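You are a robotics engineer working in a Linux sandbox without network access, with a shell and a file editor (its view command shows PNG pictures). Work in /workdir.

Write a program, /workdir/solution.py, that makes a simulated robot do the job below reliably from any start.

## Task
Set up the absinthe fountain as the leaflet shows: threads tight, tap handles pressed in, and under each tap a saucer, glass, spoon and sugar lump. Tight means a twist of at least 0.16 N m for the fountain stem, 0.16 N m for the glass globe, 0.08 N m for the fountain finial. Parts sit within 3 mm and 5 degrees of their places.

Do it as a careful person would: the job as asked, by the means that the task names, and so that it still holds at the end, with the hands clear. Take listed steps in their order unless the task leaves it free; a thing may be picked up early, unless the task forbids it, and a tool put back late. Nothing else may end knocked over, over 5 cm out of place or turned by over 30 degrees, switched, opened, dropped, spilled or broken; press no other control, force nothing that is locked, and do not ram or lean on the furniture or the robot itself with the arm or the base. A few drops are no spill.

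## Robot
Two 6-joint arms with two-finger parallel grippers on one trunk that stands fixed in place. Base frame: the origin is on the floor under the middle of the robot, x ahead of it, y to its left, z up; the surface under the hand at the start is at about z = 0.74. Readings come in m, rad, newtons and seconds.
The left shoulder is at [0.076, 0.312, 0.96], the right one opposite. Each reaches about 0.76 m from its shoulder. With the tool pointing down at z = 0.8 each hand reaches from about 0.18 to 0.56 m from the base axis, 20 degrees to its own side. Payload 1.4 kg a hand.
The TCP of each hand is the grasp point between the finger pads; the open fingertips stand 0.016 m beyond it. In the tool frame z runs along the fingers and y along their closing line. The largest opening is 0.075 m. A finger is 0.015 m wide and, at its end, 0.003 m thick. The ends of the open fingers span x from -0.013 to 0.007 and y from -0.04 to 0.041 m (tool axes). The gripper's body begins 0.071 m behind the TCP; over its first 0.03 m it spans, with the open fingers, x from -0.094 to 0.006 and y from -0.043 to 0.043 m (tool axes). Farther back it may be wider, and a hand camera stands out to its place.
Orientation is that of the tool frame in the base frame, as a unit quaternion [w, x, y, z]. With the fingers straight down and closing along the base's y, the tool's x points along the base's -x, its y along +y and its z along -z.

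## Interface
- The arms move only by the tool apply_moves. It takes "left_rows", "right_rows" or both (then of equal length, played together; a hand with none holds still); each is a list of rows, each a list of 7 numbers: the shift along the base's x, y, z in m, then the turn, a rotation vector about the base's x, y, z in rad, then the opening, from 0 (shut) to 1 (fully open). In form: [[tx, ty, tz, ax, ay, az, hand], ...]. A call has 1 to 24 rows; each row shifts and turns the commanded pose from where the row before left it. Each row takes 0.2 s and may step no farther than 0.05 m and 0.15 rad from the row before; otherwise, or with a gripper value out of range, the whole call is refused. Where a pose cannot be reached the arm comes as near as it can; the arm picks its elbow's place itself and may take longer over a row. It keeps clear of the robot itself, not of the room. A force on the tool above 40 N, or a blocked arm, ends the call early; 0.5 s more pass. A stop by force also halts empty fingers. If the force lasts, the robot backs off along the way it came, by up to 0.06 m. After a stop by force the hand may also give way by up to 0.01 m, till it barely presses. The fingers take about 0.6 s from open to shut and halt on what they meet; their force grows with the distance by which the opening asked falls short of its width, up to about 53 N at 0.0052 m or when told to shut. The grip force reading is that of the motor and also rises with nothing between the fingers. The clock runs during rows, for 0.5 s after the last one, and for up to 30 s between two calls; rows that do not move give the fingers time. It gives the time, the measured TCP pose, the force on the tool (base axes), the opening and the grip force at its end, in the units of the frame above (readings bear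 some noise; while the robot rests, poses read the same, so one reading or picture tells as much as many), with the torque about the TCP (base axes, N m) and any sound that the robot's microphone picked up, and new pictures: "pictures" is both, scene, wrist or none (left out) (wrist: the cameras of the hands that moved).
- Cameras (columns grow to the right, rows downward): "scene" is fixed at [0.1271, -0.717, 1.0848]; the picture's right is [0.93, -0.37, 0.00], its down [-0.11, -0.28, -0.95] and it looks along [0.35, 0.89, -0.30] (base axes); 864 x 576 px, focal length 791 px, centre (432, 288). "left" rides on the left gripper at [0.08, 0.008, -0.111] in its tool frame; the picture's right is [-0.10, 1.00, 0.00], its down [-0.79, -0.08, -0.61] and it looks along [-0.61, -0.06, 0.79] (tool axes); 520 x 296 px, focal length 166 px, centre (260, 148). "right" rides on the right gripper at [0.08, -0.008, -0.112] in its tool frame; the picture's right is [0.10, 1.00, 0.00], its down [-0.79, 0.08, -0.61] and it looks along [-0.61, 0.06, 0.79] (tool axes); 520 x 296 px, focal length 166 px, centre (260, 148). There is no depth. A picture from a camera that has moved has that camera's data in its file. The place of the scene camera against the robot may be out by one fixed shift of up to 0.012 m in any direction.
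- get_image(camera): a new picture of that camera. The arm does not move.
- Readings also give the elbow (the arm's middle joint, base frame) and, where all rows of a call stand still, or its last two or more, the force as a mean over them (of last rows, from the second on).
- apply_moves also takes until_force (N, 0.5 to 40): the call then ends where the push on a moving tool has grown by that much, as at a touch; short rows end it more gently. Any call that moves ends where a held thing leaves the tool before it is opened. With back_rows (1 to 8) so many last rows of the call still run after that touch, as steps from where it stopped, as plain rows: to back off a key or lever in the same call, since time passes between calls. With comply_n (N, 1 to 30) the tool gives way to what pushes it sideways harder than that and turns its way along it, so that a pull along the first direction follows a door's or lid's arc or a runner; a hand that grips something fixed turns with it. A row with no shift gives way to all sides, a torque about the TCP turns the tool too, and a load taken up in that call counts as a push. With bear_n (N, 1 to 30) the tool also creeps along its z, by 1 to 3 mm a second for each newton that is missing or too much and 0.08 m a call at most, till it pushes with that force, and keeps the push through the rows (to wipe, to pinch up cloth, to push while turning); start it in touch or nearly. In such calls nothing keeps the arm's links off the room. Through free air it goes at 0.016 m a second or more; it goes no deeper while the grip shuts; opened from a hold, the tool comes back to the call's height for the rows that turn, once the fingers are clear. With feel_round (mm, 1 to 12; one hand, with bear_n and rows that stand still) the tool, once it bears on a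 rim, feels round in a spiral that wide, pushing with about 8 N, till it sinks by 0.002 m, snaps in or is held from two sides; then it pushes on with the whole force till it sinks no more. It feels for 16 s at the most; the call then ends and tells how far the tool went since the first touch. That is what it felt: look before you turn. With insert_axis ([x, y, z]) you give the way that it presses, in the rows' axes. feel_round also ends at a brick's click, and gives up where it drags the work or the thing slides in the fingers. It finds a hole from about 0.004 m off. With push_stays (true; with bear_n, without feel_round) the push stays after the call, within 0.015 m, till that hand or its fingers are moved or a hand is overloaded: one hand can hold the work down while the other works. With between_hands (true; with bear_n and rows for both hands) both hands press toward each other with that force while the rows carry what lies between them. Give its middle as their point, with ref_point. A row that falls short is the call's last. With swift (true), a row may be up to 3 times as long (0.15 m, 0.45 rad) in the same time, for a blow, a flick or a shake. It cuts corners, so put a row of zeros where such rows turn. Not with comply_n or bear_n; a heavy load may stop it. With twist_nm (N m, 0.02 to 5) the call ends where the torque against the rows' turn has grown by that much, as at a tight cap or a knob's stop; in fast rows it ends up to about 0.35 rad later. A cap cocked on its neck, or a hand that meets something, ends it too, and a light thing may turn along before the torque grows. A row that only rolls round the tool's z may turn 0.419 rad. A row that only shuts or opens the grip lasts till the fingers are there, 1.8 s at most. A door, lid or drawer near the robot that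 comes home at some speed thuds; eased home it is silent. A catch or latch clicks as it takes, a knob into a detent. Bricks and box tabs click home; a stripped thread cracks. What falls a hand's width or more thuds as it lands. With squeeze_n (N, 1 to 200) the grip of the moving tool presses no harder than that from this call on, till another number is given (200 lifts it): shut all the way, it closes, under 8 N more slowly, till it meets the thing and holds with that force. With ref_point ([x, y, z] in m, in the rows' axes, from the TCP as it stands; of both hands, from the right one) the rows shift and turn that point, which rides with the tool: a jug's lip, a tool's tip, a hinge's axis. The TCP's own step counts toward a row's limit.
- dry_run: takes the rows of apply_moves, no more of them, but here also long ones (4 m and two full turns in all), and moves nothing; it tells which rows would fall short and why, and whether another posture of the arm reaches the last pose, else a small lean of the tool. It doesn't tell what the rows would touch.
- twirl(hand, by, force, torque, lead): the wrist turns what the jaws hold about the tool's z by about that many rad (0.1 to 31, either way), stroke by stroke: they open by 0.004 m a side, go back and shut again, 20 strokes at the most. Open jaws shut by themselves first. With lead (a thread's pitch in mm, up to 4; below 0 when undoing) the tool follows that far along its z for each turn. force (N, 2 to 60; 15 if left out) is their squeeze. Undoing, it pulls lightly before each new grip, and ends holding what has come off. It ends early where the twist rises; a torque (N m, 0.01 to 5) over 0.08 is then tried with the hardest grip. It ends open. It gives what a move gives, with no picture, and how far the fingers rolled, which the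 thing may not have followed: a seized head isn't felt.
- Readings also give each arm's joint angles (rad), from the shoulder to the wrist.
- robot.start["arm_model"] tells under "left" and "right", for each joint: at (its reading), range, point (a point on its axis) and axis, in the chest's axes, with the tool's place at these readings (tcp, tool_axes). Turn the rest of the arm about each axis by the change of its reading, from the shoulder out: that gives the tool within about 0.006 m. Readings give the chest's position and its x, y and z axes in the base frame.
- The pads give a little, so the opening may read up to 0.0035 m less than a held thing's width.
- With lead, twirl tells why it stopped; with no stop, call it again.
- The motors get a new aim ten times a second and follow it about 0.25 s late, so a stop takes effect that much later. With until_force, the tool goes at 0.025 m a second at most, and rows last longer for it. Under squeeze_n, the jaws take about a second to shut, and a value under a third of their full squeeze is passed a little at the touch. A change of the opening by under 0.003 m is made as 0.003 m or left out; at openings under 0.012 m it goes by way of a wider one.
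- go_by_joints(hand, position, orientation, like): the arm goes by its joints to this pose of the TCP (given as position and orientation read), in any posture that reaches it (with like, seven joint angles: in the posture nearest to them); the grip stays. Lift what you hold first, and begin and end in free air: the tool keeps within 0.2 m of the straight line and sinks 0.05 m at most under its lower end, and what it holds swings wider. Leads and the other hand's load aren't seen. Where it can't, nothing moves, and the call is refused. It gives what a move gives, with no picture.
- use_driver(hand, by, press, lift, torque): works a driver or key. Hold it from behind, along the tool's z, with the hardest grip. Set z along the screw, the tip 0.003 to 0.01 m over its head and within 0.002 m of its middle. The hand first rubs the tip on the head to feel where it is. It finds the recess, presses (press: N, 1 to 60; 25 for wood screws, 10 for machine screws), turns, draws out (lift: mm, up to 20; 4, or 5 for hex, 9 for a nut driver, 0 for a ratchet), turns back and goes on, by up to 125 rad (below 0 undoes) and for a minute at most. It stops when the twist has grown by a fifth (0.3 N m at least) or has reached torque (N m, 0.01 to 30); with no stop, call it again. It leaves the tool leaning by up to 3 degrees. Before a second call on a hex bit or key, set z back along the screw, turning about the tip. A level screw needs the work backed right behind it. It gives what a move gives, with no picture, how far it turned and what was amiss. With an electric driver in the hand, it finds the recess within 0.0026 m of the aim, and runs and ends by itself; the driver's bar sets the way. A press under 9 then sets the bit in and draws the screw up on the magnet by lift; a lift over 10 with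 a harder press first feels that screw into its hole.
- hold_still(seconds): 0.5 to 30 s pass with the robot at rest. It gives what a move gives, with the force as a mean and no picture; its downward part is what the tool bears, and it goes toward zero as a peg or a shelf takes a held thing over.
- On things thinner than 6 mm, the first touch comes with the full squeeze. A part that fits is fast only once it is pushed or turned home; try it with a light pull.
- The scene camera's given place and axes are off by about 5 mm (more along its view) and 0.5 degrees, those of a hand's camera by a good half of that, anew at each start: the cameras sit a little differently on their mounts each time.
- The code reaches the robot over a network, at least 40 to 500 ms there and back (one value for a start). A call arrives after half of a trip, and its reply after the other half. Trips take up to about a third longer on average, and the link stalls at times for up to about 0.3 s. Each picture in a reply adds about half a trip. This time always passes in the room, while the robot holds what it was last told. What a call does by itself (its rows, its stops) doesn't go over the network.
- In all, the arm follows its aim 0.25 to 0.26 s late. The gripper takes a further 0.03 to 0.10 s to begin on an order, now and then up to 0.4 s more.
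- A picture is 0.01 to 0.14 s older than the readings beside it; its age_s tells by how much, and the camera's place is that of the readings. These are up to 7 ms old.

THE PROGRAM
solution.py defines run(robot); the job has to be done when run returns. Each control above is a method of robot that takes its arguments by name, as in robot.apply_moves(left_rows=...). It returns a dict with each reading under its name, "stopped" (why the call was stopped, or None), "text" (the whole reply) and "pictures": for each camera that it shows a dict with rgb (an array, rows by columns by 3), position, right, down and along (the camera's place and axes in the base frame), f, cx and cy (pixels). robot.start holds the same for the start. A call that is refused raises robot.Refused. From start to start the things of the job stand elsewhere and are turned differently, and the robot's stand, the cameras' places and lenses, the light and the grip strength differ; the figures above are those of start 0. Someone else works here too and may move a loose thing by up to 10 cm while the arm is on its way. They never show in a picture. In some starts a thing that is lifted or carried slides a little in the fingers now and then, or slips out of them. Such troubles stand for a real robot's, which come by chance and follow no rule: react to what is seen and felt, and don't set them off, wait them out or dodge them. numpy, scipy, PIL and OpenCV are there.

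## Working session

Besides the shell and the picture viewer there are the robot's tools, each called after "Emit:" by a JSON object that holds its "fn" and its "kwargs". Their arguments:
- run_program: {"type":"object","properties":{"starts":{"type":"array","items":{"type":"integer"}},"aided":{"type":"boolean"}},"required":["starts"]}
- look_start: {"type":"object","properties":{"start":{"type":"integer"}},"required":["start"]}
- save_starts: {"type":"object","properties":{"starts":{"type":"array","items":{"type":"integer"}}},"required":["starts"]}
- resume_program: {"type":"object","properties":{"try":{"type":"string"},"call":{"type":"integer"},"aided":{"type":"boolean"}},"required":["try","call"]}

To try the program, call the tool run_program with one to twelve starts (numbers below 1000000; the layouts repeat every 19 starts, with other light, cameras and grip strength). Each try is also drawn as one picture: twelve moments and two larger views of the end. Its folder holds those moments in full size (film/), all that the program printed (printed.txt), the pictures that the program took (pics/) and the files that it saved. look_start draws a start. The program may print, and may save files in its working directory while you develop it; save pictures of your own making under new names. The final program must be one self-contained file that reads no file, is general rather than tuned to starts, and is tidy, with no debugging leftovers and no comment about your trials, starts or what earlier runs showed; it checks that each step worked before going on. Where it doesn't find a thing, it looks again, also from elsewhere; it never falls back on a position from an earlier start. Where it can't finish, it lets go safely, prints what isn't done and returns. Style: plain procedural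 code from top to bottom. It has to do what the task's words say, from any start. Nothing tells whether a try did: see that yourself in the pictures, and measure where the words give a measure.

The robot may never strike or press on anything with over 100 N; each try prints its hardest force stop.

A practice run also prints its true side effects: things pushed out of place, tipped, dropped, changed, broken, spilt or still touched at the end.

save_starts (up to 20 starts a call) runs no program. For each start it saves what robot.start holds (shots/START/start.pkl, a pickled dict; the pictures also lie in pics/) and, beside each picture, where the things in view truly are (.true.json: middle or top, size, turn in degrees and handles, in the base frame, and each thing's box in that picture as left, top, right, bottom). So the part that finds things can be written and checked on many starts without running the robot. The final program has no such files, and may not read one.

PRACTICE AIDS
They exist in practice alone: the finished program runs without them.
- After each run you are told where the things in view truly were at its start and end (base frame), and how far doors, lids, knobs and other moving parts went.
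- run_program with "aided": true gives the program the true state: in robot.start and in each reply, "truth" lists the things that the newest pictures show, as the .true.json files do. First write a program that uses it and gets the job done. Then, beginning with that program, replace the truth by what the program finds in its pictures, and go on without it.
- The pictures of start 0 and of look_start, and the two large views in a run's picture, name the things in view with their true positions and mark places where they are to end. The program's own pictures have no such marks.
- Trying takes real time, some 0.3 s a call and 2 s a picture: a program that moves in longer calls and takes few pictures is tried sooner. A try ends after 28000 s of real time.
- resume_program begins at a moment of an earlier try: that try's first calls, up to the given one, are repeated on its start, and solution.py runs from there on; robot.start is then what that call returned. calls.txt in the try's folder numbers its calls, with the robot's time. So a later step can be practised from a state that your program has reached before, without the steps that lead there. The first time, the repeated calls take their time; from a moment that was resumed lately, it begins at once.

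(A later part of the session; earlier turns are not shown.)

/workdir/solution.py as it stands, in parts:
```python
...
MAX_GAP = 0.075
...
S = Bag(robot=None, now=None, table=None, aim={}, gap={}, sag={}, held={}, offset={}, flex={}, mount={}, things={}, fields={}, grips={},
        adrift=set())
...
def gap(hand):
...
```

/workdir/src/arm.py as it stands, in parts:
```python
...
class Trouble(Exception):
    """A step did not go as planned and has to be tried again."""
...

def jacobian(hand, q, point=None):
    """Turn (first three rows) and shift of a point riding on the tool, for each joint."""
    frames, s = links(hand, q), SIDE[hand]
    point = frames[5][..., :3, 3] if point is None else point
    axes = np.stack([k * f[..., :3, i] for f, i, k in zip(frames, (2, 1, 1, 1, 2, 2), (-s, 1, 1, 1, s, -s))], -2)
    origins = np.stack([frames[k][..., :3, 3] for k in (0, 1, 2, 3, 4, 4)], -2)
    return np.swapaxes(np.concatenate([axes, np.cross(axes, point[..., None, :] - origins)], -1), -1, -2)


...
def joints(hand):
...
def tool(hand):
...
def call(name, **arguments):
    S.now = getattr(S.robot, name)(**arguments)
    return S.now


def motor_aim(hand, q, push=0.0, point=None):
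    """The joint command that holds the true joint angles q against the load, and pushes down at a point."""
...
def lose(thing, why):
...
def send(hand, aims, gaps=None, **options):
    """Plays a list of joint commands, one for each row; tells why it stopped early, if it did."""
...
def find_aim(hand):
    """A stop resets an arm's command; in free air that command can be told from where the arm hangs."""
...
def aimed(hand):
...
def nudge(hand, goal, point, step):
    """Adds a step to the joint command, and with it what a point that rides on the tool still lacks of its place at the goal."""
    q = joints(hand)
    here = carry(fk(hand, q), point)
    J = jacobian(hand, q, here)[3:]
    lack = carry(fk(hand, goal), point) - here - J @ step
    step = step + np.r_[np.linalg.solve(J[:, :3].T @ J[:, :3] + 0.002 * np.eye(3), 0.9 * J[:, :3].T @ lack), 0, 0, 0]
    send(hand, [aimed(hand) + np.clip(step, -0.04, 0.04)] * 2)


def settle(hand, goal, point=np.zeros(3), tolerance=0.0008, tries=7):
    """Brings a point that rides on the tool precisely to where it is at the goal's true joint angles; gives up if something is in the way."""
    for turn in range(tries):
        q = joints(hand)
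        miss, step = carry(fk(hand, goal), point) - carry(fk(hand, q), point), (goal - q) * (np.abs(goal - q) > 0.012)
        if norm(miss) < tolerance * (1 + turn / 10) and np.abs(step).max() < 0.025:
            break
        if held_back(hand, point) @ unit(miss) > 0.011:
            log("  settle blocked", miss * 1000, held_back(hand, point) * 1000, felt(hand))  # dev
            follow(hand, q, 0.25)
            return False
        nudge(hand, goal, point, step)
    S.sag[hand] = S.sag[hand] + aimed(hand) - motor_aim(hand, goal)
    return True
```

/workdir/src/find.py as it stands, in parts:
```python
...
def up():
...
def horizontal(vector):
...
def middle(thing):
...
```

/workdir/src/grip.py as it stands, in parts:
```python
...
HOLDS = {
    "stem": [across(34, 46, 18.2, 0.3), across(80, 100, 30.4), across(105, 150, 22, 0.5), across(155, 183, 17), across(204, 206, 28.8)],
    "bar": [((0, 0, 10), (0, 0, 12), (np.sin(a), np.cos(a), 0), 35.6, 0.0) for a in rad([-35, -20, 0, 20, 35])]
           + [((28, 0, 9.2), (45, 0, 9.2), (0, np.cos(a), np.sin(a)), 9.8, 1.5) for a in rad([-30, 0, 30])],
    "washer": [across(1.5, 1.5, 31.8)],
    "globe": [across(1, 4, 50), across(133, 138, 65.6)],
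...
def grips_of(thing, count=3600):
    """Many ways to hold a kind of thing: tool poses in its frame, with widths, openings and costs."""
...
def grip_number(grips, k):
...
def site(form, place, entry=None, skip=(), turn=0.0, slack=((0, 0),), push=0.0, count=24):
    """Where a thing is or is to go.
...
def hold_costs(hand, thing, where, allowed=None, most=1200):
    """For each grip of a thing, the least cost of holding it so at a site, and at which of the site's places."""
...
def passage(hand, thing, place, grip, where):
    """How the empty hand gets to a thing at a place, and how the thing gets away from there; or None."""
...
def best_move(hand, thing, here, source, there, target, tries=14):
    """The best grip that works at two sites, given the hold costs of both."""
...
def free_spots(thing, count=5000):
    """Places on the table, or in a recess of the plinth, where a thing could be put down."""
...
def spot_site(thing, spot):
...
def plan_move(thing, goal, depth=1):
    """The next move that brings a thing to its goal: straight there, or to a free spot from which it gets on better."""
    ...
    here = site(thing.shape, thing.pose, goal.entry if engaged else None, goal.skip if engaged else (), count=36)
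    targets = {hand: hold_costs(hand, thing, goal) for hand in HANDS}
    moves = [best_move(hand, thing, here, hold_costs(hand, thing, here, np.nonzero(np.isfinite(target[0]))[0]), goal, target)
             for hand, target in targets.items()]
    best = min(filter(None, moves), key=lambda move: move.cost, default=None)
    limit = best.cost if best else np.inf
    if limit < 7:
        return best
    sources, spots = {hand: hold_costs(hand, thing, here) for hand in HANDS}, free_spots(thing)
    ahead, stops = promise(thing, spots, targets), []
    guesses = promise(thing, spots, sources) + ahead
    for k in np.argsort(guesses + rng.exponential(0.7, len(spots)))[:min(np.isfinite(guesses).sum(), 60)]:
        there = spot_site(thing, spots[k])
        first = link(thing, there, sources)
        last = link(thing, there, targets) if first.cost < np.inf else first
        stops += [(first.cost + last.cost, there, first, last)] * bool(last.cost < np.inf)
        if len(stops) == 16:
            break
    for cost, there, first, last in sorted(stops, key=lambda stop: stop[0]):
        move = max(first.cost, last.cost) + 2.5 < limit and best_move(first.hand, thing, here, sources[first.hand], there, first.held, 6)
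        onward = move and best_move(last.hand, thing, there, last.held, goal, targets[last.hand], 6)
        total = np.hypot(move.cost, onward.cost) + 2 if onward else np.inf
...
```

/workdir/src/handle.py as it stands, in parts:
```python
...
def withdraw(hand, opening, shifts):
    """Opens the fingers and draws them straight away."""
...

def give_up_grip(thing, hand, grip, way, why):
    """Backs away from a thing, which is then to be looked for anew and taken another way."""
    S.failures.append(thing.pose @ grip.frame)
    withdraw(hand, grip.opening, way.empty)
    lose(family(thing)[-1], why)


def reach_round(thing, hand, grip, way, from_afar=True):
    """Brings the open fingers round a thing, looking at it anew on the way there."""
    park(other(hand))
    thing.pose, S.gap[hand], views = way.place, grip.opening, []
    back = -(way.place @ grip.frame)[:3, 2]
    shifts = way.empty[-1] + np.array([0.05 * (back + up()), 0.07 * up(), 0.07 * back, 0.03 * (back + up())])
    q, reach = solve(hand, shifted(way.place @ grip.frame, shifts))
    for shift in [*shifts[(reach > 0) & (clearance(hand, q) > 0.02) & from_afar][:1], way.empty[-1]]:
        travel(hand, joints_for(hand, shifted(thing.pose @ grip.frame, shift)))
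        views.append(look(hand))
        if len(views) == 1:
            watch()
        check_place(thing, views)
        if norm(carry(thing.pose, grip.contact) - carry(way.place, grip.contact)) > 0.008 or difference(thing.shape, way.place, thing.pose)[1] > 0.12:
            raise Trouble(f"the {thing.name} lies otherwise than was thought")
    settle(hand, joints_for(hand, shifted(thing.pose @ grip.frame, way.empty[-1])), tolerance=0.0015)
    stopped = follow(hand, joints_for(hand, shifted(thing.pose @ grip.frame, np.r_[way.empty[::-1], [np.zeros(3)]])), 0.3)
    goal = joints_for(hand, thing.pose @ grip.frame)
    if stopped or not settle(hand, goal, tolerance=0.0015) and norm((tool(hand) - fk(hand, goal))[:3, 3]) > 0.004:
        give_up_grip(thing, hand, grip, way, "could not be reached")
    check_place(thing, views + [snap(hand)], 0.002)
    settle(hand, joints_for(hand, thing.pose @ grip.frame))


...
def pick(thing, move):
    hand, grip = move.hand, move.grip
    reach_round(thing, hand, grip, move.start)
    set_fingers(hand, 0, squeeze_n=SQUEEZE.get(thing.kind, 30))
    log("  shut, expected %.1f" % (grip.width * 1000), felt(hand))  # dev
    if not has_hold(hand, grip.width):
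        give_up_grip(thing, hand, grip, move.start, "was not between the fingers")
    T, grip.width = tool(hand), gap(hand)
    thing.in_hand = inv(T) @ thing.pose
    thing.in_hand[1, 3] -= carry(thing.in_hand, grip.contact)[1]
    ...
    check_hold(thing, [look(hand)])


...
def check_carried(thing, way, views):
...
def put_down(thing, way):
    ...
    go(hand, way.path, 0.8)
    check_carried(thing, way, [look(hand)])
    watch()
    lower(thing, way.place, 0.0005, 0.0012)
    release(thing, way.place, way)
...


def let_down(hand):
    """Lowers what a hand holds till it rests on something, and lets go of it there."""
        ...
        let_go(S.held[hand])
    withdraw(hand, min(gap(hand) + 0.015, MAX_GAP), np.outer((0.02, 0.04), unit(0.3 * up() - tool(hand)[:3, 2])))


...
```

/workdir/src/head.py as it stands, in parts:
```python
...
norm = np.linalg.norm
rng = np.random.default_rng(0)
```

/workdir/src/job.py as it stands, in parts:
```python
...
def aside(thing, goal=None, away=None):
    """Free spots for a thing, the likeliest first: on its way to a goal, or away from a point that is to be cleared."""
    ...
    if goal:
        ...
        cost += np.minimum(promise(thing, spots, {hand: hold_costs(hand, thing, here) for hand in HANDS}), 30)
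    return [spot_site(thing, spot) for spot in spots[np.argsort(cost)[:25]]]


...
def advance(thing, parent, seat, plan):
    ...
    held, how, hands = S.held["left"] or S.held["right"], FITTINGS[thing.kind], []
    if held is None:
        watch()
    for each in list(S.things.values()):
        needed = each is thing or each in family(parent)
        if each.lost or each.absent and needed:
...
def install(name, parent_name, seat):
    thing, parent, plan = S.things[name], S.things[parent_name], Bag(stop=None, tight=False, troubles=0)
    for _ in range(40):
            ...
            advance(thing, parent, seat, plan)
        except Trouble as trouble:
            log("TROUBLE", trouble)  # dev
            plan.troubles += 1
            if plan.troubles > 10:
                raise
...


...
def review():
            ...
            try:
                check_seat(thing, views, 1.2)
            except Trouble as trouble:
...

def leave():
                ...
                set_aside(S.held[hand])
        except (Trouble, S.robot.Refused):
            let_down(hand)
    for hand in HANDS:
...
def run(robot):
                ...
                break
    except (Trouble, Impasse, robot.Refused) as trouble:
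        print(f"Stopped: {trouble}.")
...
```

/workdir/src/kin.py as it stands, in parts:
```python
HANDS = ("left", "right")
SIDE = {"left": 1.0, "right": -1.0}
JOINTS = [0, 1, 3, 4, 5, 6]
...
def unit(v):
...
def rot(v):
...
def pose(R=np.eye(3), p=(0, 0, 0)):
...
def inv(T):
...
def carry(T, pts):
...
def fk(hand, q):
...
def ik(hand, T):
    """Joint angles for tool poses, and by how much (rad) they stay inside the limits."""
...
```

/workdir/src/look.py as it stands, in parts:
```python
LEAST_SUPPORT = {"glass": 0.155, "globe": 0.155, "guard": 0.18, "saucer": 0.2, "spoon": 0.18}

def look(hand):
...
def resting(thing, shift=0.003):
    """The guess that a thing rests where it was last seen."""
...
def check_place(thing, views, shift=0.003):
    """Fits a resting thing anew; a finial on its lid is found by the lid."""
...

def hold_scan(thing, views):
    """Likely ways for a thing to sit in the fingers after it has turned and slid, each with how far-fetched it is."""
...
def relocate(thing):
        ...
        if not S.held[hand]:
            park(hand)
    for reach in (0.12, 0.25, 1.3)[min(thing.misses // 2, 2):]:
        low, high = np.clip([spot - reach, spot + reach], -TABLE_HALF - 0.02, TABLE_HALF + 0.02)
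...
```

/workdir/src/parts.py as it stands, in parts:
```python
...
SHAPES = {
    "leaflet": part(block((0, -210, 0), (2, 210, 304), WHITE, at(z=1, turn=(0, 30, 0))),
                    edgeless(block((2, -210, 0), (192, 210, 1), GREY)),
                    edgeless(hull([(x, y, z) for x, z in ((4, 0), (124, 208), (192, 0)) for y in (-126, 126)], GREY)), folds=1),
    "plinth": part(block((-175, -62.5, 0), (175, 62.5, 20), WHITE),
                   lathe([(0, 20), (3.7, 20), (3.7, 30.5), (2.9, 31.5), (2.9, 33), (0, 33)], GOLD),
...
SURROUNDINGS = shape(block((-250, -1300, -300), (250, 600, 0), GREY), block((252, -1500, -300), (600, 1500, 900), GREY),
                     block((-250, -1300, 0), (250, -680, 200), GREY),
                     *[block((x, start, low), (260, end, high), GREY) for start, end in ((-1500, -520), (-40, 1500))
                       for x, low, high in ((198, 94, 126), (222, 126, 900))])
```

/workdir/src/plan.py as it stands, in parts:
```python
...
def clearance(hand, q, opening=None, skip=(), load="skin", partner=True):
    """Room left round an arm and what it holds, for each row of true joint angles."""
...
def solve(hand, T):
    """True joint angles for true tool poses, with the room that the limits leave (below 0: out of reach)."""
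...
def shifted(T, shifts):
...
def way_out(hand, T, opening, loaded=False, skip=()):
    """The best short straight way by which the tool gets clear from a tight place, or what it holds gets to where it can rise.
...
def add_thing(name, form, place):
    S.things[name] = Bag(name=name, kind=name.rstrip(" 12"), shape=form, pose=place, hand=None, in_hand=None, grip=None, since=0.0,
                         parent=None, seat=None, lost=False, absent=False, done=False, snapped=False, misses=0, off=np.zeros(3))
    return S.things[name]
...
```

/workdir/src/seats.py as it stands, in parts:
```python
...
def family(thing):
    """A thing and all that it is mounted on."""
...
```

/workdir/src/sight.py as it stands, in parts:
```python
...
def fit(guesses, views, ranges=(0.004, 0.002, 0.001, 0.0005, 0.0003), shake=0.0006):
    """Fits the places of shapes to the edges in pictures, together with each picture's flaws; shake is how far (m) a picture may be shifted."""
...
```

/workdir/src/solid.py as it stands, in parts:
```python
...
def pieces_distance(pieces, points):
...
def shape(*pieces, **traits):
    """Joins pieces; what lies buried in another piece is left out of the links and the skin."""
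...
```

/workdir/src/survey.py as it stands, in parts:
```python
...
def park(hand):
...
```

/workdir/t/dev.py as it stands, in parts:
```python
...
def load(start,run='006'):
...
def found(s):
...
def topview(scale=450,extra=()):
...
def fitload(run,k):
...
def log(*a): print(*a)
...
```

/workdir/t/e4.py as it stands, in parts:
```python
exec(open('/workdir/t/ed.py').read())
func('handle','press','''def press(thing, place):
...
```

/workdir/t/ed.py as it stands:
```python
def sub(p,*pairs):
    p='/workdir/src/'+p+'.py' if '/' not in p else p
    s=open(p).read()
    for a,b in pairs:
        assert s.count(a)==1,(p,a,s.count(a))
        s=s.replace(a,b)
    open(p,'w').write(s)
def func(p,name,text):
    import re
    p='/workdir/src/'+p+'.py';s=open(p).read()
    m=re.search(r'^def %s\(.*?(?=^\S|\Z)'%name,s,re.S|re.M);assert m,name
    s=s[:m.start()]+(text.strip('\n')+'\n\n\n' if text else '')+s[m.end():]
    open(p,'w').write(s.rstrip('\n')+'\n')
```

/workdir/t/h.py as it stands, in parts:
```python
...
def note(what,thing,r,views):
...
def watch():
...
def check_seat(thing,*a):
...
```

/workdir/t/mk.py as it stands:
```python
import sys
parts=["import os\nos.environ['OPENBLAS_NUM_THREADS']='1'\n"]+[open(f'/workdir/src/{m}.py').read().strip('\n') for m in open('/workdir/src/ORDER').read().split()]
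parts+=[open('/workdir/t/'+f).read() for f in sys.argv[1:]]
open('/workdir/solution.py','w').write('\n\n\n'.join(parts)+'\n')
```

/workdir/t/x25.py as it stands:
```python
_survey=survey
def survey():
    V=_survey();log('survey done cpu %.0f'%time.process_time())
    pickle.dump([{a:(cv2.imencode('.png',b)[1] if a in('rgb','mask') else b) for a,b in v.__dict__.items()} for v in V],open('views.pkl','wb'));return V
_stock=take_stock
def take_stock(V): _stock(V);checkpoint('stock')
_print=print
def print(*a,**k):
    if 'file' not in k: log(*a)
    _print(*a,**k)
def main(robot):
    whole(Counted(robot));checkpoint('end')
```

```bash
cd /workdir; cat > t/b12.py <<'E'
exec(open('/workdir/t/dev.py').read())
np.set_printoptions(precision=0,suppress=True,linewidth=220)
A=[]
for d in sorted(glob.glob('runs/039*')+glob.glob('runs/038*')+glob.glob('runs/037*')):
  try: C=pickle.load(open(f'{d}/calls.pkl','rb'))
  except Exception: continue
  for c in C:
    o=c[3]
    for h in HANDS:
      if c[1]=='apply_moves' and h+'_rows' in c[2] and not o['stopped']:
        T=c[4][h]
        R=np.array(c[2][h+'_rows']);Rs=rot(R[:,3:6]);M=T[:3,:3]
        for r in Rs: M=r@M
        T=pose(M,T[:3,3]+R[:,:3].sum(0))
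        q=np.array(o[h+'_joint angles'])[JOINTS];qa,room=ik(h,T)
        A.append(np.r_[qa,q-qa,room,(fk(h,q)[:3,3]-T[:3,3])])
A=np.array(A);pickle.dump(A,open('t/lags.pkl','wb'))
for lo in np.arange(.2,1.0,.05):
    s=(A[:,2]>=lo)&(A[:,2]<lo+.05)
    if s.any(): print('%.2f'%lo,s.sum(),'lag3 pct',np.percentile(A[s,8],[0,10,50,90,100])*1000,'q3 read min %.3f'%(A[s,2]+A[s,8]).min(),'tcp',np.percentile(norm(A[s,13:],axis=1),[50,90])*1000)
E
python3 t/b12.py;  cat t/f2.out | grep -v heights
```

```text
0.20 3 lag3 pct [ 11.  14.  29. 136. 162.] q3 read min 0.251 tcp [21. 42.]
0.25 5 lag3 pct [ 74.  84. 144. 162. 164.] q3 read min 0.347 tcp [ 4. 10.]
0.30 3 lag3 pct [-24. -15.  22. 128. 155.] q3 read min 0.314 tcp [24. 30.]
0.35 8 lag3 pct [-51. -33.  -5.  42.  75.] q3 read min 0.318 tcp [ 4. 32.]
0.40 13 lag3 pct [-19. -15.  13.  45.  81.] q3 read min 0.400 tcp [3. 4.]
0.45 27 lag3 pct [-176.  -28.    1.   32.   63.] q3 read min 0.276 tcp [ 3. 15.]
0.50 57 lag3 pct [-56. -42.   2.  33. 114.] q3 read min 0.463 tcp [2. 7.]
0.55 99 lag3 pct [-65. -17.  11.  43.  64.] q3 read min 0.515 tcp [3. 6.]
0.60 135 lag3 pct [-47. -27.   9.  35.  53.] q3 read min 0.572 tcp [ 4. 12.]
0.65 187 lag3 pct [-77. -27.   5.  29.  52.] q3 read min 0.578 tcp [ 4. 47.]
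0.70 128 lag3 pct [-85. -28.   1.  29.  91.] q3 read min 0.660 tcp [ 3. 10.]
0.75 173 lag3 pct [-95. -21.   6.  24.  42.] q3 read min 0.668 tcp [3. 8.]
0.80 167 lag3 pct [-88. -25.   3.  19.  61.] q3 read min 0.733 tcp [3. 7.]
0.85 257 lag3 pct [-114.  -37.    1.   20.   57.] q3 read min 0.749 tcp [ 4. 79.]
0.90 252 lag3 pct [-85. -55.  -5.  18.  47.] q3 read min 0.826 tcp [ 4. 89.]
0.95 345 lag3 pct [-94. -57.  -3.  17.  48.] q3 read min 0.878 tcp [ 3. 81.]
start 0 41s 79 93 67 64 91 74 76 35 98 83 92 77 41 64 56 53 53 52 53 46 46 42 64 55
start 1 38s 74 74 66 61 85 63 67 36 92 78 81 78 38 49 43 37 53 50 41 46 42 35 52 49
   sugar 2      sup0.39 p0.77 sc0.49 err 31  0.5s [ -92. -489.   12.]
start 2 36s 83 84 63 60 98 70 78 44 84 77 81 62 40 64 58 44 52 45 39 51 45 41 64 57
```

```bash
cd /workdir; cat > t/cp.py <<'E'
def cpload(run,cp):
    d=f'/workdir/runs/{run}';c=pickle.load(open(f'{d}/cp_{cp}.pkl','rb'));things=c.pop('things');held=c.pop('held');S.now=c.pop('last');c.pop('count');S.__dict__.update(c);S.things={};S.fields={}
    for n,t in things.items(): add_thing(n,SURROUNDINGS if n=='room' else SHAPES[t['kind']],t['pose']).__dict__.update(t)
    for t in S.things.values(): t.parent=S.things.get(t.parent)
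    S.held={h:S.things.get(n) for h,n in held.items()}
E
cat t/cp.py >> t/dev.py; cat > t/b13.py <<'E'
exec(open('/workdir/t/dev.py').read())
for run in ('039_start19','039_start24'):
    cpload(run,'stock');homes={n:t.pose for n,t in S.things.items()}
    cpload(run,'end');print(run,[(n,t.parent and t.parent.name,t.done) for n,t in S.things.items() if n[-1] in '12'])
    for n in ('sugar 2','spoon 2'):
        t=S.things[n];here=site(t.shape,t.pose,count=36)
        print(n,[np.isfinite(hold_costs(h,t,here)[0]).sum() for h in HANDS],[hold_costs(h,t,here)[0].min().round(1) for h in HANDS])
        t0=time.time();m=plan_move(t,spot_site(t,homes[n]),0);print(' home',m and round(m.cost,1),'%.1fs'%(time.time()-t0))
        t0=time.time();print(' spots',[(lambda m:m and round(m.cost,1))(plan_move(t,s,0)) for s in aside(t,away=middle(t))[:4]],'%.1fs'%(time.time()-t0))
        t.absent=True
E
python3 t/b13.py;  cat t/f2.out | grep -v heights
```

```text
039_start19 [('saucer 1', 'plinth', True), ('saucer 2', 'plinth', True), ('handle 1', 'bar', True), ('handle 2', 'bar', True), ('spoon 1', 'glass 1', True), ('spoon 2', 'glass 2', True), ('glass 1', 'saucer 1', True), ('glass 2', None, False), ('sugar 1', 'spoon 1', True), ('sugar 2', 'spoon 2', True)]
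sugar 2 [np.int64(144), np.int64(0)] [np.float64(0.8), np.float64(inf)]
 home None 1.3s
 spots [None, None, None, None] 7.2s
spoon 2 [np.int64(124), np.int64(0)] [np.float64(0.1), np.float64(inf)]
 home 1.3 0.1s
 spots [None, None, None, None] 0.9s
039_start24 [('saucer 1', 'plinth', True), ('saucer 2', 'plinth', True), ('handle 1', 'bar', True), ('handle 2', 'bar', True), ('spoon 1', 'glass 1', True), ('spoon 2', None, False), ('glass 1', None, False), ('glass 2', 'saucer 2', True), ('sugar 1', None, False), ('sugar 2', 'spoon 2', True)]
sugar 2 [np.int64(216), np.int64(0)] [np.float64(0.8), np.float64(inf)]
 home 2.9 3.1s
 spots [np.float64(2.9), np.float64(2.8), np.float64(2.9), np.float64(3.0)] 3.0s
spoon 2 [np.int64(127), np.int64(0)] [np.float64(0.1), np.float64(inf)]
 home 1.4 0.1s
 spots [None, None, None, None] 0.7s
start 0 41s 79 93 67 64 91 74 76 35 98 83 92 77 41 64 56 53 53 52 53 46 46 42 64 55
start 1 38s 74 74 66 61 85 63 67 36 92 78 81 78 38 49 43 37 53 50 41 46 42 35 52 49
   sugar 2      sup0.39 p0.77 sc0.49 err 31  0.5s [ -92. -489.   12.]
start 2 36s 83 84 63 60 98 70 78 44 84 77 81 62 40 64 58 44 52 45 39 51 45 41 64 57
start 3 37s 70 81 62 58 94 67 66 27 88 73 87 46 40 59 46 44 52 51 44 37 31 41 58 48
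```

```bash
cd /workdir; cat > t/b13.py <<'E'
exec(open('/workdir/t/dev.py').read())
run='039_start19';cpload(run,'end');t=S.things['sugar 2'];here=site(t.shape,t.pose,count=36);h='left'
c,P=hold_costs(h,t,here);G=grips_of(t)
for k in np.argsort(c)[:5]:
    g=grip_number(G,k);T=P[k]@g.frame;print(c[k].round(2),passage(h,t,P[k],g,here) is not None,way_out(h,T,g.opening) is not None,clearance(h,solve(h,T)[0],g.opening,('sugar 2',),partner=False))
for n in ('spoon 2','bar','globe','glass 2','handle 2'): print(n,pieces_distance(S.things[n].shape.pieces,carry(inv(S.things[n].pose)@t.pose,t.shape.skin)).min()*1000)
s=aside(t,away=middle(t))[0];print(s.origin,np.isfinite(hold_costs(h,t,s)[0]).sum(),np.isfinite(hold_costs(h,t,s)[0]+c).sum())
E
python3 t/b13.py
```

```text
0.75 True True [0.006]
0.79 True True [0.005]
0.9 True True [0.005]
0.91 True True [0.005]
0.92 True True [0.007]
spoon 2 0.006856831446629824
bar 53.79537103733936
globe 116.62418837749611
glass 2 21.27988077700138
handle 2 75.6989662916677
[0.631 0.532 0.734] 98 0
```

```bash
cd /workdir; python3 - <<'E'
exec(open('/workdir/t/ed.py').read())
sub('arm',("    send(hand, [aimed(hand) + np.clip(step, -0.04, 0.04)] * 2)","    send(hand, [aimed(hand) + step * min(1, 0.04 / (np.abs(step).max() + 1e-9))] * 2)"),
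("""        miss, step = carry(fk(hand, goal), point) - carry(fk(hand, q), point), (goal - q) * (np.abs(goal - q) > 0.012)
""","""        miss, step = carry(fk(hand, goal), point) - carry(fk(hand, q), point), np.r_[0, 0, 0, (goal - q)[1:4].sum(), (goal - q)[4:]]
        step *= np.abs(step) > 0.012
"""))
sub('look',('LEAST_SUPPORT = {"glass": 0.155, "globe": 0.155, "guard": 0.18, "saucer": 0.2, "spoon": 0.18}','LEAST_SUPPORT = {"glass": 0.22, "globe": 0.18, "guard": 0.22, "saucer": 0.22, "spoon": 0.26, "handle": 0.17}'))
sub('grip',("""    sources, spots = {hand: hold_costs(hand, thing, here) for hand in HANDS}, free_spots(thing)
""","""    sources, spots = {hand: hold_costs(hand, thing, here) for hand in HANDS}, free_spots(thing)
    for hand, source in sources.items():
        move = best_move(hand, thing, here, source, goal, hold_costs(hand, thing, goal, np.nonzero(np.isfinite(source[0]))[0]), 8)
        if move and move.cost < limit:
            best, limit = move, move.cost
"""))
E
cat t/g8.py; cat > t/b14.py <<'E'
exec(open('/workdir/t/dev.py').read())
ims=[]
for s,n in ((9,'stem'),(16,'finial')):
    found(s);t=S.things[n];print(s,n,carry(inv(S.table),middle(t))*1000,middle(t),t.pose[:3,2],[norm((middle(t)-(.06,.3*SIDE[h],0))[:2]).round(3) for h in HANDS]);ims.append(topview(600,[carry(t.pose,t.shape.skin)]))
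cv2.imwrite('t/a.png',np.vstack(ims)[...,::-1])
E
python3 t/b14.py
```

```text
exec(open('/workdir/t/dev.py').read())
class Picked(Exception): pass
def pick(thing,move): raise Picked(thing,move)
for s in eval(sys.argv[1]):
    found(s);pl=S.things['plinth'];J={h:rest_joints(h) for h in HANDS};joints=lambda h:J[h]
    if pl.pose[1,0]>0: pl.pose=pl.pose@at(turn=(0,0,180))
    for n,p,seat in STEPS:
        t=S.things[n];par=S.things[p];t0=time.process_time();out=[]
        if n in sys.argv[2].split(',') or sys.argv[2]=='all':
            goal=seat_site(t,par,seat)
            for k in range(5):
                log=lambda *a:None;told=lambda m:''
                try: fetch(t,goal)
                except Picked as e: th,m=e.args
                except Trouble as e: out.append('NONE');break
                pit=lambda w:np.degrees(np.arcsin(-(w.place@m.grip.frame)[2,2]))
                Q=lambda w,sh:solve(m.hand,shifted(w.place@m.grip.frame,sh))[0]
                th.pose=m.start.place;th.in_hand=inv(m.grip.frame);S.held[m.hand]=th;J[m.hand]=Q(m.start,m.start.loaded[-1]);S.gap[m.hand]=S.now[m.hand+'_finger_gap']=m.grip.width
                r=plan_route(m.hand,Q(m.end,m.end.loaded[-1]),.027);S.held[m.hand]=None;J[m.hand]=rest_joints(m.hand)
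                out.append('%s%s c%.1f z%.0f p%.0f/%.0f%s'%(th.name+' ' if th is not t else '',m.hand[0],m.cost,m.grip.contact[2]*1000,pit(m.start),pit(m.end),' NOROUTE'*(r is None)))
                th.pose=m.end.place
                if m.site is goal: break
            if len(out)>1 or sys.argv[2]!='all' or 'NO' in out[0] or m.cost>7: print('%2d %-9s %4.1fs %s'%(s,n,time.process_time()-t0,' => '.join(out)),flush=True)
        t.pose=par.pose@seat;t.parent=par
        if n=='finial': del S.things[n];par.kind='crowned lid';par.shape=SHAPES[par.kind]
9 stem [115.389 532.683  16.418] [0.612 0.767 0.751] [ 0.523 -0.852 -0.023] [np.float64(0.723), np.float64(1.201)]
16 finial [ 199.32  -460.778   10.738] [ 0.742 -0.221  0.741] [-0.401 -0.916  0.014] [np.float64(0.858), np.float64(0.687)]
```

View /workdir/t/a.png

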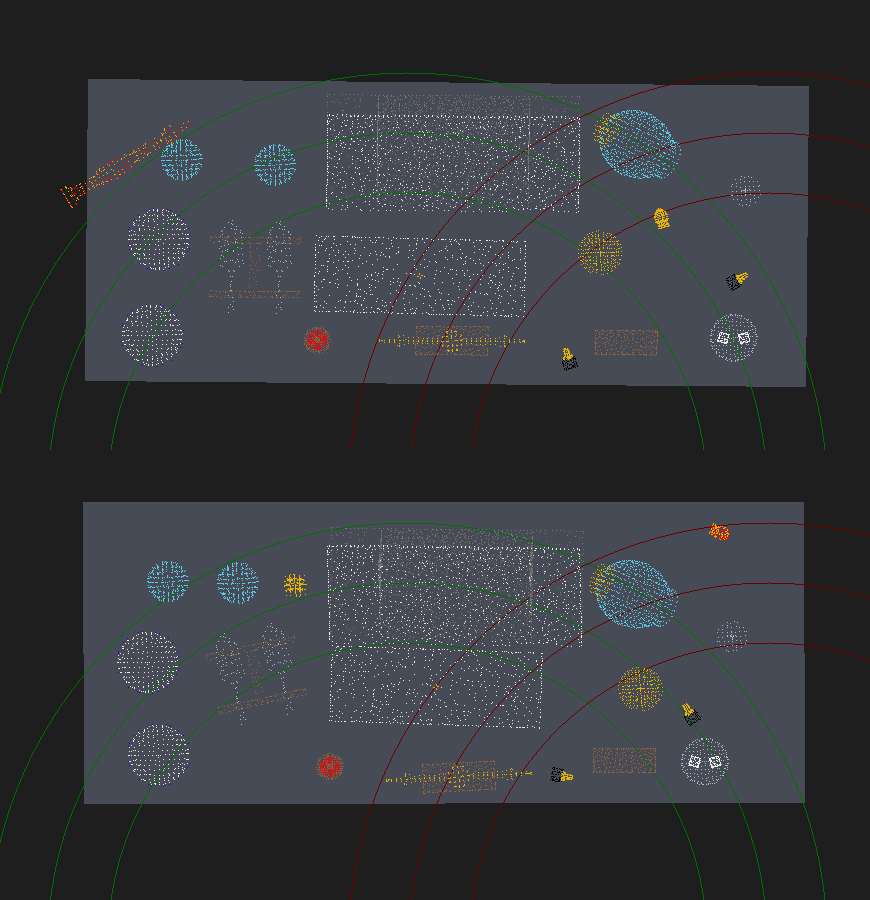

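```bash
cd /workdir; cat t/f2.out | grep -v heights | tail -n +5; cat > t/w1.py <<'E'
exec(open('t/dev.py').read())
import re,collections
np.set_printoptions(precision=2,suppress=True,linewidth=200)
out=collections.defaultdict(list);t0=time.process_time();N=0
for d in sorted(glob.glob('runs/039*')):
    L=open(d+'/log.txt').read()
    for k in re.findall(r'=====.*\n(?:.*#.*\n)*.*\[(\d+)\] place',L):
        f,th,V=fitload(os.path.basename(d),int(k));v=V[-1];N+=1
        S.held={h:None for h in HANDS}
        for t in list(S.things.values()):
            if t.kind in HOLDS and t is not th and not t.parent and not t.absent and t.shape.size>.03 and norm(middle(t)-middle(th))<.27:
                r=fit([resting(t)],[v],(0.004,0.002,0.001,0.0005))
                P=shifted(t.pose,0.05*unit(np.r_[rng.normal(size=2),0]));kept=t.pose;t.pose=P;w=fit([resting(t)],[v],(0.004,0.002,0.001,0.0005));t.pose=kept
                out[t.kind].append((r.counts[0],r.support,w.counts[0],w.support,norm(v.pose[:3,3]-middle(t)),d[-2:],k))
print(N,time.process_time()-t0)
for key,v in out.items():
    a=np.array([x[:5] for x in v]);s=a[a[:,0]>=30];w=a[a[:,2]>=30]
    print(key,len(a),len(s),'true',np.percentile(s[:,1],[0,5,10,25,50]),'wrong',np.percentile(w[:,3],[50,75,90]),[(round(x[1],2),int(x[0]),x[5],x[6]) for x in sorted(v,key=lambda x:x[1]) if x[0]>=30][:3])
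E
python3 t/w1.py
```

```text
start 3 37s 70 81 62 58 94 67 66 27 88 73 87 46 40 59 46 44 52 51 44 37 31 41 58 48
start 4 39s 80 84 68 67 94 73 73 41 100 83 85 48 42 60 55 28 52 52 48 53 49 44 65 58
start 5 40s 67 80 59 57 85 63 66 33 85 73 81 47 38 55 49 42 52 52 45 46 44 42 61 52
start 6 36s 71 86 58 57 93 66 70 32 87 72 73 55 38 55 42 39 49 49 40 38 32 37 55 50
155 3.915724041
saucer 20 12 true [0.34 0.35 0.35 0.38 0.43] wrong [0.07 0.1  0.12] [(0.34, 142, '19', '6'), (0.35, 144, '26', '47'), (0.37, 145, '19', '228')]
spoon 107 39 true [0.35 0.49 0.51 0.52 0.54] wrong [0.13 0.15 0.18] [(0.35, 65, '24', '432'), (0.49, 246, '26', '235'), (0.49, 155, '20', '0')]
glass 44 37 true [0.32 0.39 0.41 0.48 0.68] wrong [0.19 0.3  0.48] [(0.32, 79, '19', '266'), (0.39, 141, '24', '432'), (0.39, 167, '22', '233')]
bar 7 4 true [0.39 0.4  0.4  0.41 0.45] wrong [0.09 0.1  0.1 ] [(0.39, 57, '26', '13'), (0.41, 207, '22', '13'), (0.5, 269, '32', '24')]
lid 28 13 true [0.42 0.43 0.45 0.49 0.55] wrong [0.06 0.09 0.11] [(0.42, 77, '24', '55'), (0.45, 76, '32', '110'), (0.48, 97, '19', '123')]
guard 22 15 true [0.32 0.32 0.33 0.34 0.36] wrong [0.07 0.08 0.11] [(0.32, 149, '32', '74'), (0.32, 143, '22', '123'), (0.33, 150, '32', '79')]
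```

```bash
cd /workdir; python3 - <<'E'
exec(open('/workdir/t/ed.py').read())
sub('look',("def hold_scan(thing, views):",'''def check_neighbours(thing, views):
    """Makes sure that the larger loose parts round a thing are still where they were."""
    for each in list(S.things.values()):
        loose = each.kind in HOLDS and not (each in family(thing) or each.parent or each.hand or each.absent)
        if loose and each.shape.size > 0.03 and each.misses < 4 and norm(horizontal(middle(each) - middle(thing))) < 0.25:
            result = fit([resting(each)], views, (0.004, 0.002, 0.001, 0.0005))
            if result.counts.max() >= 30 and result.each[result.counts >= 30].max() < (0.25 if each.kind == "glass" else 0.17):
                note("neighbour", each, result, views)  # dev
                lose(each, "has been moved")


def hold_scan(thing, views):'''))
sub('handle',("""        if len(views) == 1:
            watch()
        check_place(thing, views)
""","""        check_neighbours(thing, views[-1:])
        check_place(thing, views)
"""),
("""    check_carried(thing, way, [look(hand)])
    watch()
""","""    views = [look(hand)]
    check_carried(thing, way, views)
    check_neighbours(thing, views)
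"""),
("""parent)
    watch()
""","""parent)
"""),
('''def give_up_grip(''','''def get_clear(hand):
    """Draws an empty hand out of a tight place."""
    if not S.held[hand] and clearance(hand, joints(hand), partner=False)[0] < 0.006:
        find_aim(hand)
        opening = min(gap(hand) + 0.008, MAX_GAP)
        way = way_out(hand, tool(hand), opening)
        withdraw(hand, opening, way.shifts if way else np.outer((0.02, 0.04), unit(0.3 * up() - tool(hand)[:3, 2])))


def give_up_grip('''),
("""    withdraw(hand, min(gap(hand) + 0.015, MAX_GAP), np.outer((0.02, 0.04), unit(0.3 * up() - tool(hand)[:3, 2])))
""","""    get_clear(hand)
"""),
("    T, grip.width = tool(hand), gap(hand)\n","    T, grip.width, thing.home = tool(hand), gap(hand), thing.pose if thing.home is None else thing.home\n"))
sub('plan',("misses=0, off","misses=0, home=None, off"))
sub('job',("""    if held is None:
        watch()
    for each in list(S.things.values()):
""","""    for hand in HANDS if plan.upset else ():
        get_clear(hand)
    plan.upset = False
    for each in list(S.things.values()):
"""),
("Bag(stop=None, tight=False, troubles=0)","Bag(stop=None, tight=False, upset=False, troubles=0)"),
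("""        except Trouble as trouble:
            log("TROUBLE", trouble)  # dev
            plan.troubles += 1
""","""        except MISHAPS as trouble:
            log("TROUBLE", trouble if isinstance(trouble, Trouble) else traceback.format_exc())  # dev
            plan.upset, plan.troubles = True, plan.troubles + 1
"""),
("check_seat(thing, views, 1.2)","check_seat(thing, views, 1.6)"),
("""    return [spot_site(thing, spot) for spot in spots[np.argsort(cost)[:25]]]
""","""    homes = [thing.home] * (thing.kind in ("spoon", "washer", "bar") and thing.home is not None and norm(thing.home[:3, 3] - thing.pose[:3, 3]) > 0.1)
    return [spot_site(thing, spot) for spot in [*homes, *spots[np.argsort(cost)[:25]]]]
"""),
("""        except (Trouble, S.robot.Refused):
            let_down(hand)""","""        except MISHAPS:
            let_down(hand)"""),
("""            park(hand)
        except (Trouble, S.robot.Refused) as trouble:""","""            get_clear(hand)
            park(hand)
        except MISHAPS as trouble:"""),
("except (Trouble, Impasse, robot.Refused) as trouble:","except (Impasse, *MISHAPS) as trouble:"))
sub('arm',('''def jacobian(''','''MISHAPS = (Trouble, ValueError, LookupError, ArithmeticError)


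def jacobian('''),
("""    S.now = getattr(S.robot, name)(**arguments)
    return S.now
""","""    try:
        S.now = getattr(S.robot, name)(**arguments)
    except S.robot.Refused as refusal:
        raise Trouble(f"the robot refused a call ({refusal})")
"""))
E
grep -n "call(" src/*.py | head; grep -n "SimpleNamespace\| in family" src/*.py | cut -c1-150; cat t/ed.py
```

```text
src/arm.py:78:def call(name, **arguments):
src/arm.py:123:    call("apply_moves", **{hand + "_rows": rows}, pictures="none", **options)
src/handle.py:267:            views = views[-3:] + glance(middle(thing), 3, skip=[t.name for t in S.things.values() if t in family(thing) or thing in 
src/head.py:3:from types import SimpleNamespace as Bag
src/job.py:75:    burden = max((t for t in S.things.values() if thing in family(t)[1:]), key=lambda t: len(family(t)), default=None)
src/job.py:107:        needed = each is thing or each in family(parent)
src/look.py:91:        loose = each.kind in HOLDS and not (each in family(thing) or each.parent or each.hand or each.absent)
src/seats.py:35:    skip = tuple(t.name for t in family(parent) + [t for t in S.things.values() if t.parent is parent and t.kind in ("washer", "guard"
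def sub(p,*pairs):
    p='/workdir/src/'+p+'.py' if '/' not in p else p
    s=open(p).read()
    for a,b in pairs:
        assert s.count(a)==1,(p,a,s.count(a))
        s=s.replace(a,b)
    open(p,'w').write(s)
def func(p,name,text):
    import re
    p='/workdir/src/'+p+'.py';s=open(p).read()
    m=re.search(r'^def %s\(.*?(?=^\S|\Z)'%name,s,re.S|re.M);assert m,name
    s=s[:m.start()]+(text.strip('\n')+'\n\n\n' if text else '')+s[m.end():]
    open(p,'w').write(s.rstrip('\n')+'\n')
```

```bash
cd /workdir; python3 t/mk.py h.py x25.py; python3 -c "import ast;ast.parse(open('solution.py').read())"; free -m; ps aux --sort=-rss | head -3 | cut -c1-150; df -h /workdir | tail -1; du -sh runs
```

```text
               total        used        free      shared  buff/cache   available
Mem:            3984         560        2934          13         714        3424
Swap:              0           0           0
USER       PID %CPU %MEM    VSZ   RSS TTY      STAT START   TIME COMMAND
root         1  0.4  0.3  68560 15028 ?        S<Ll 13:41   2:23 /process_api --firecracker-init --addr 0.0.0.0:2024 --max-ws-buffer-size 32768 --bloc
/dev/vda        252G  5.2G   76G   7% /
3.7G	runs
```

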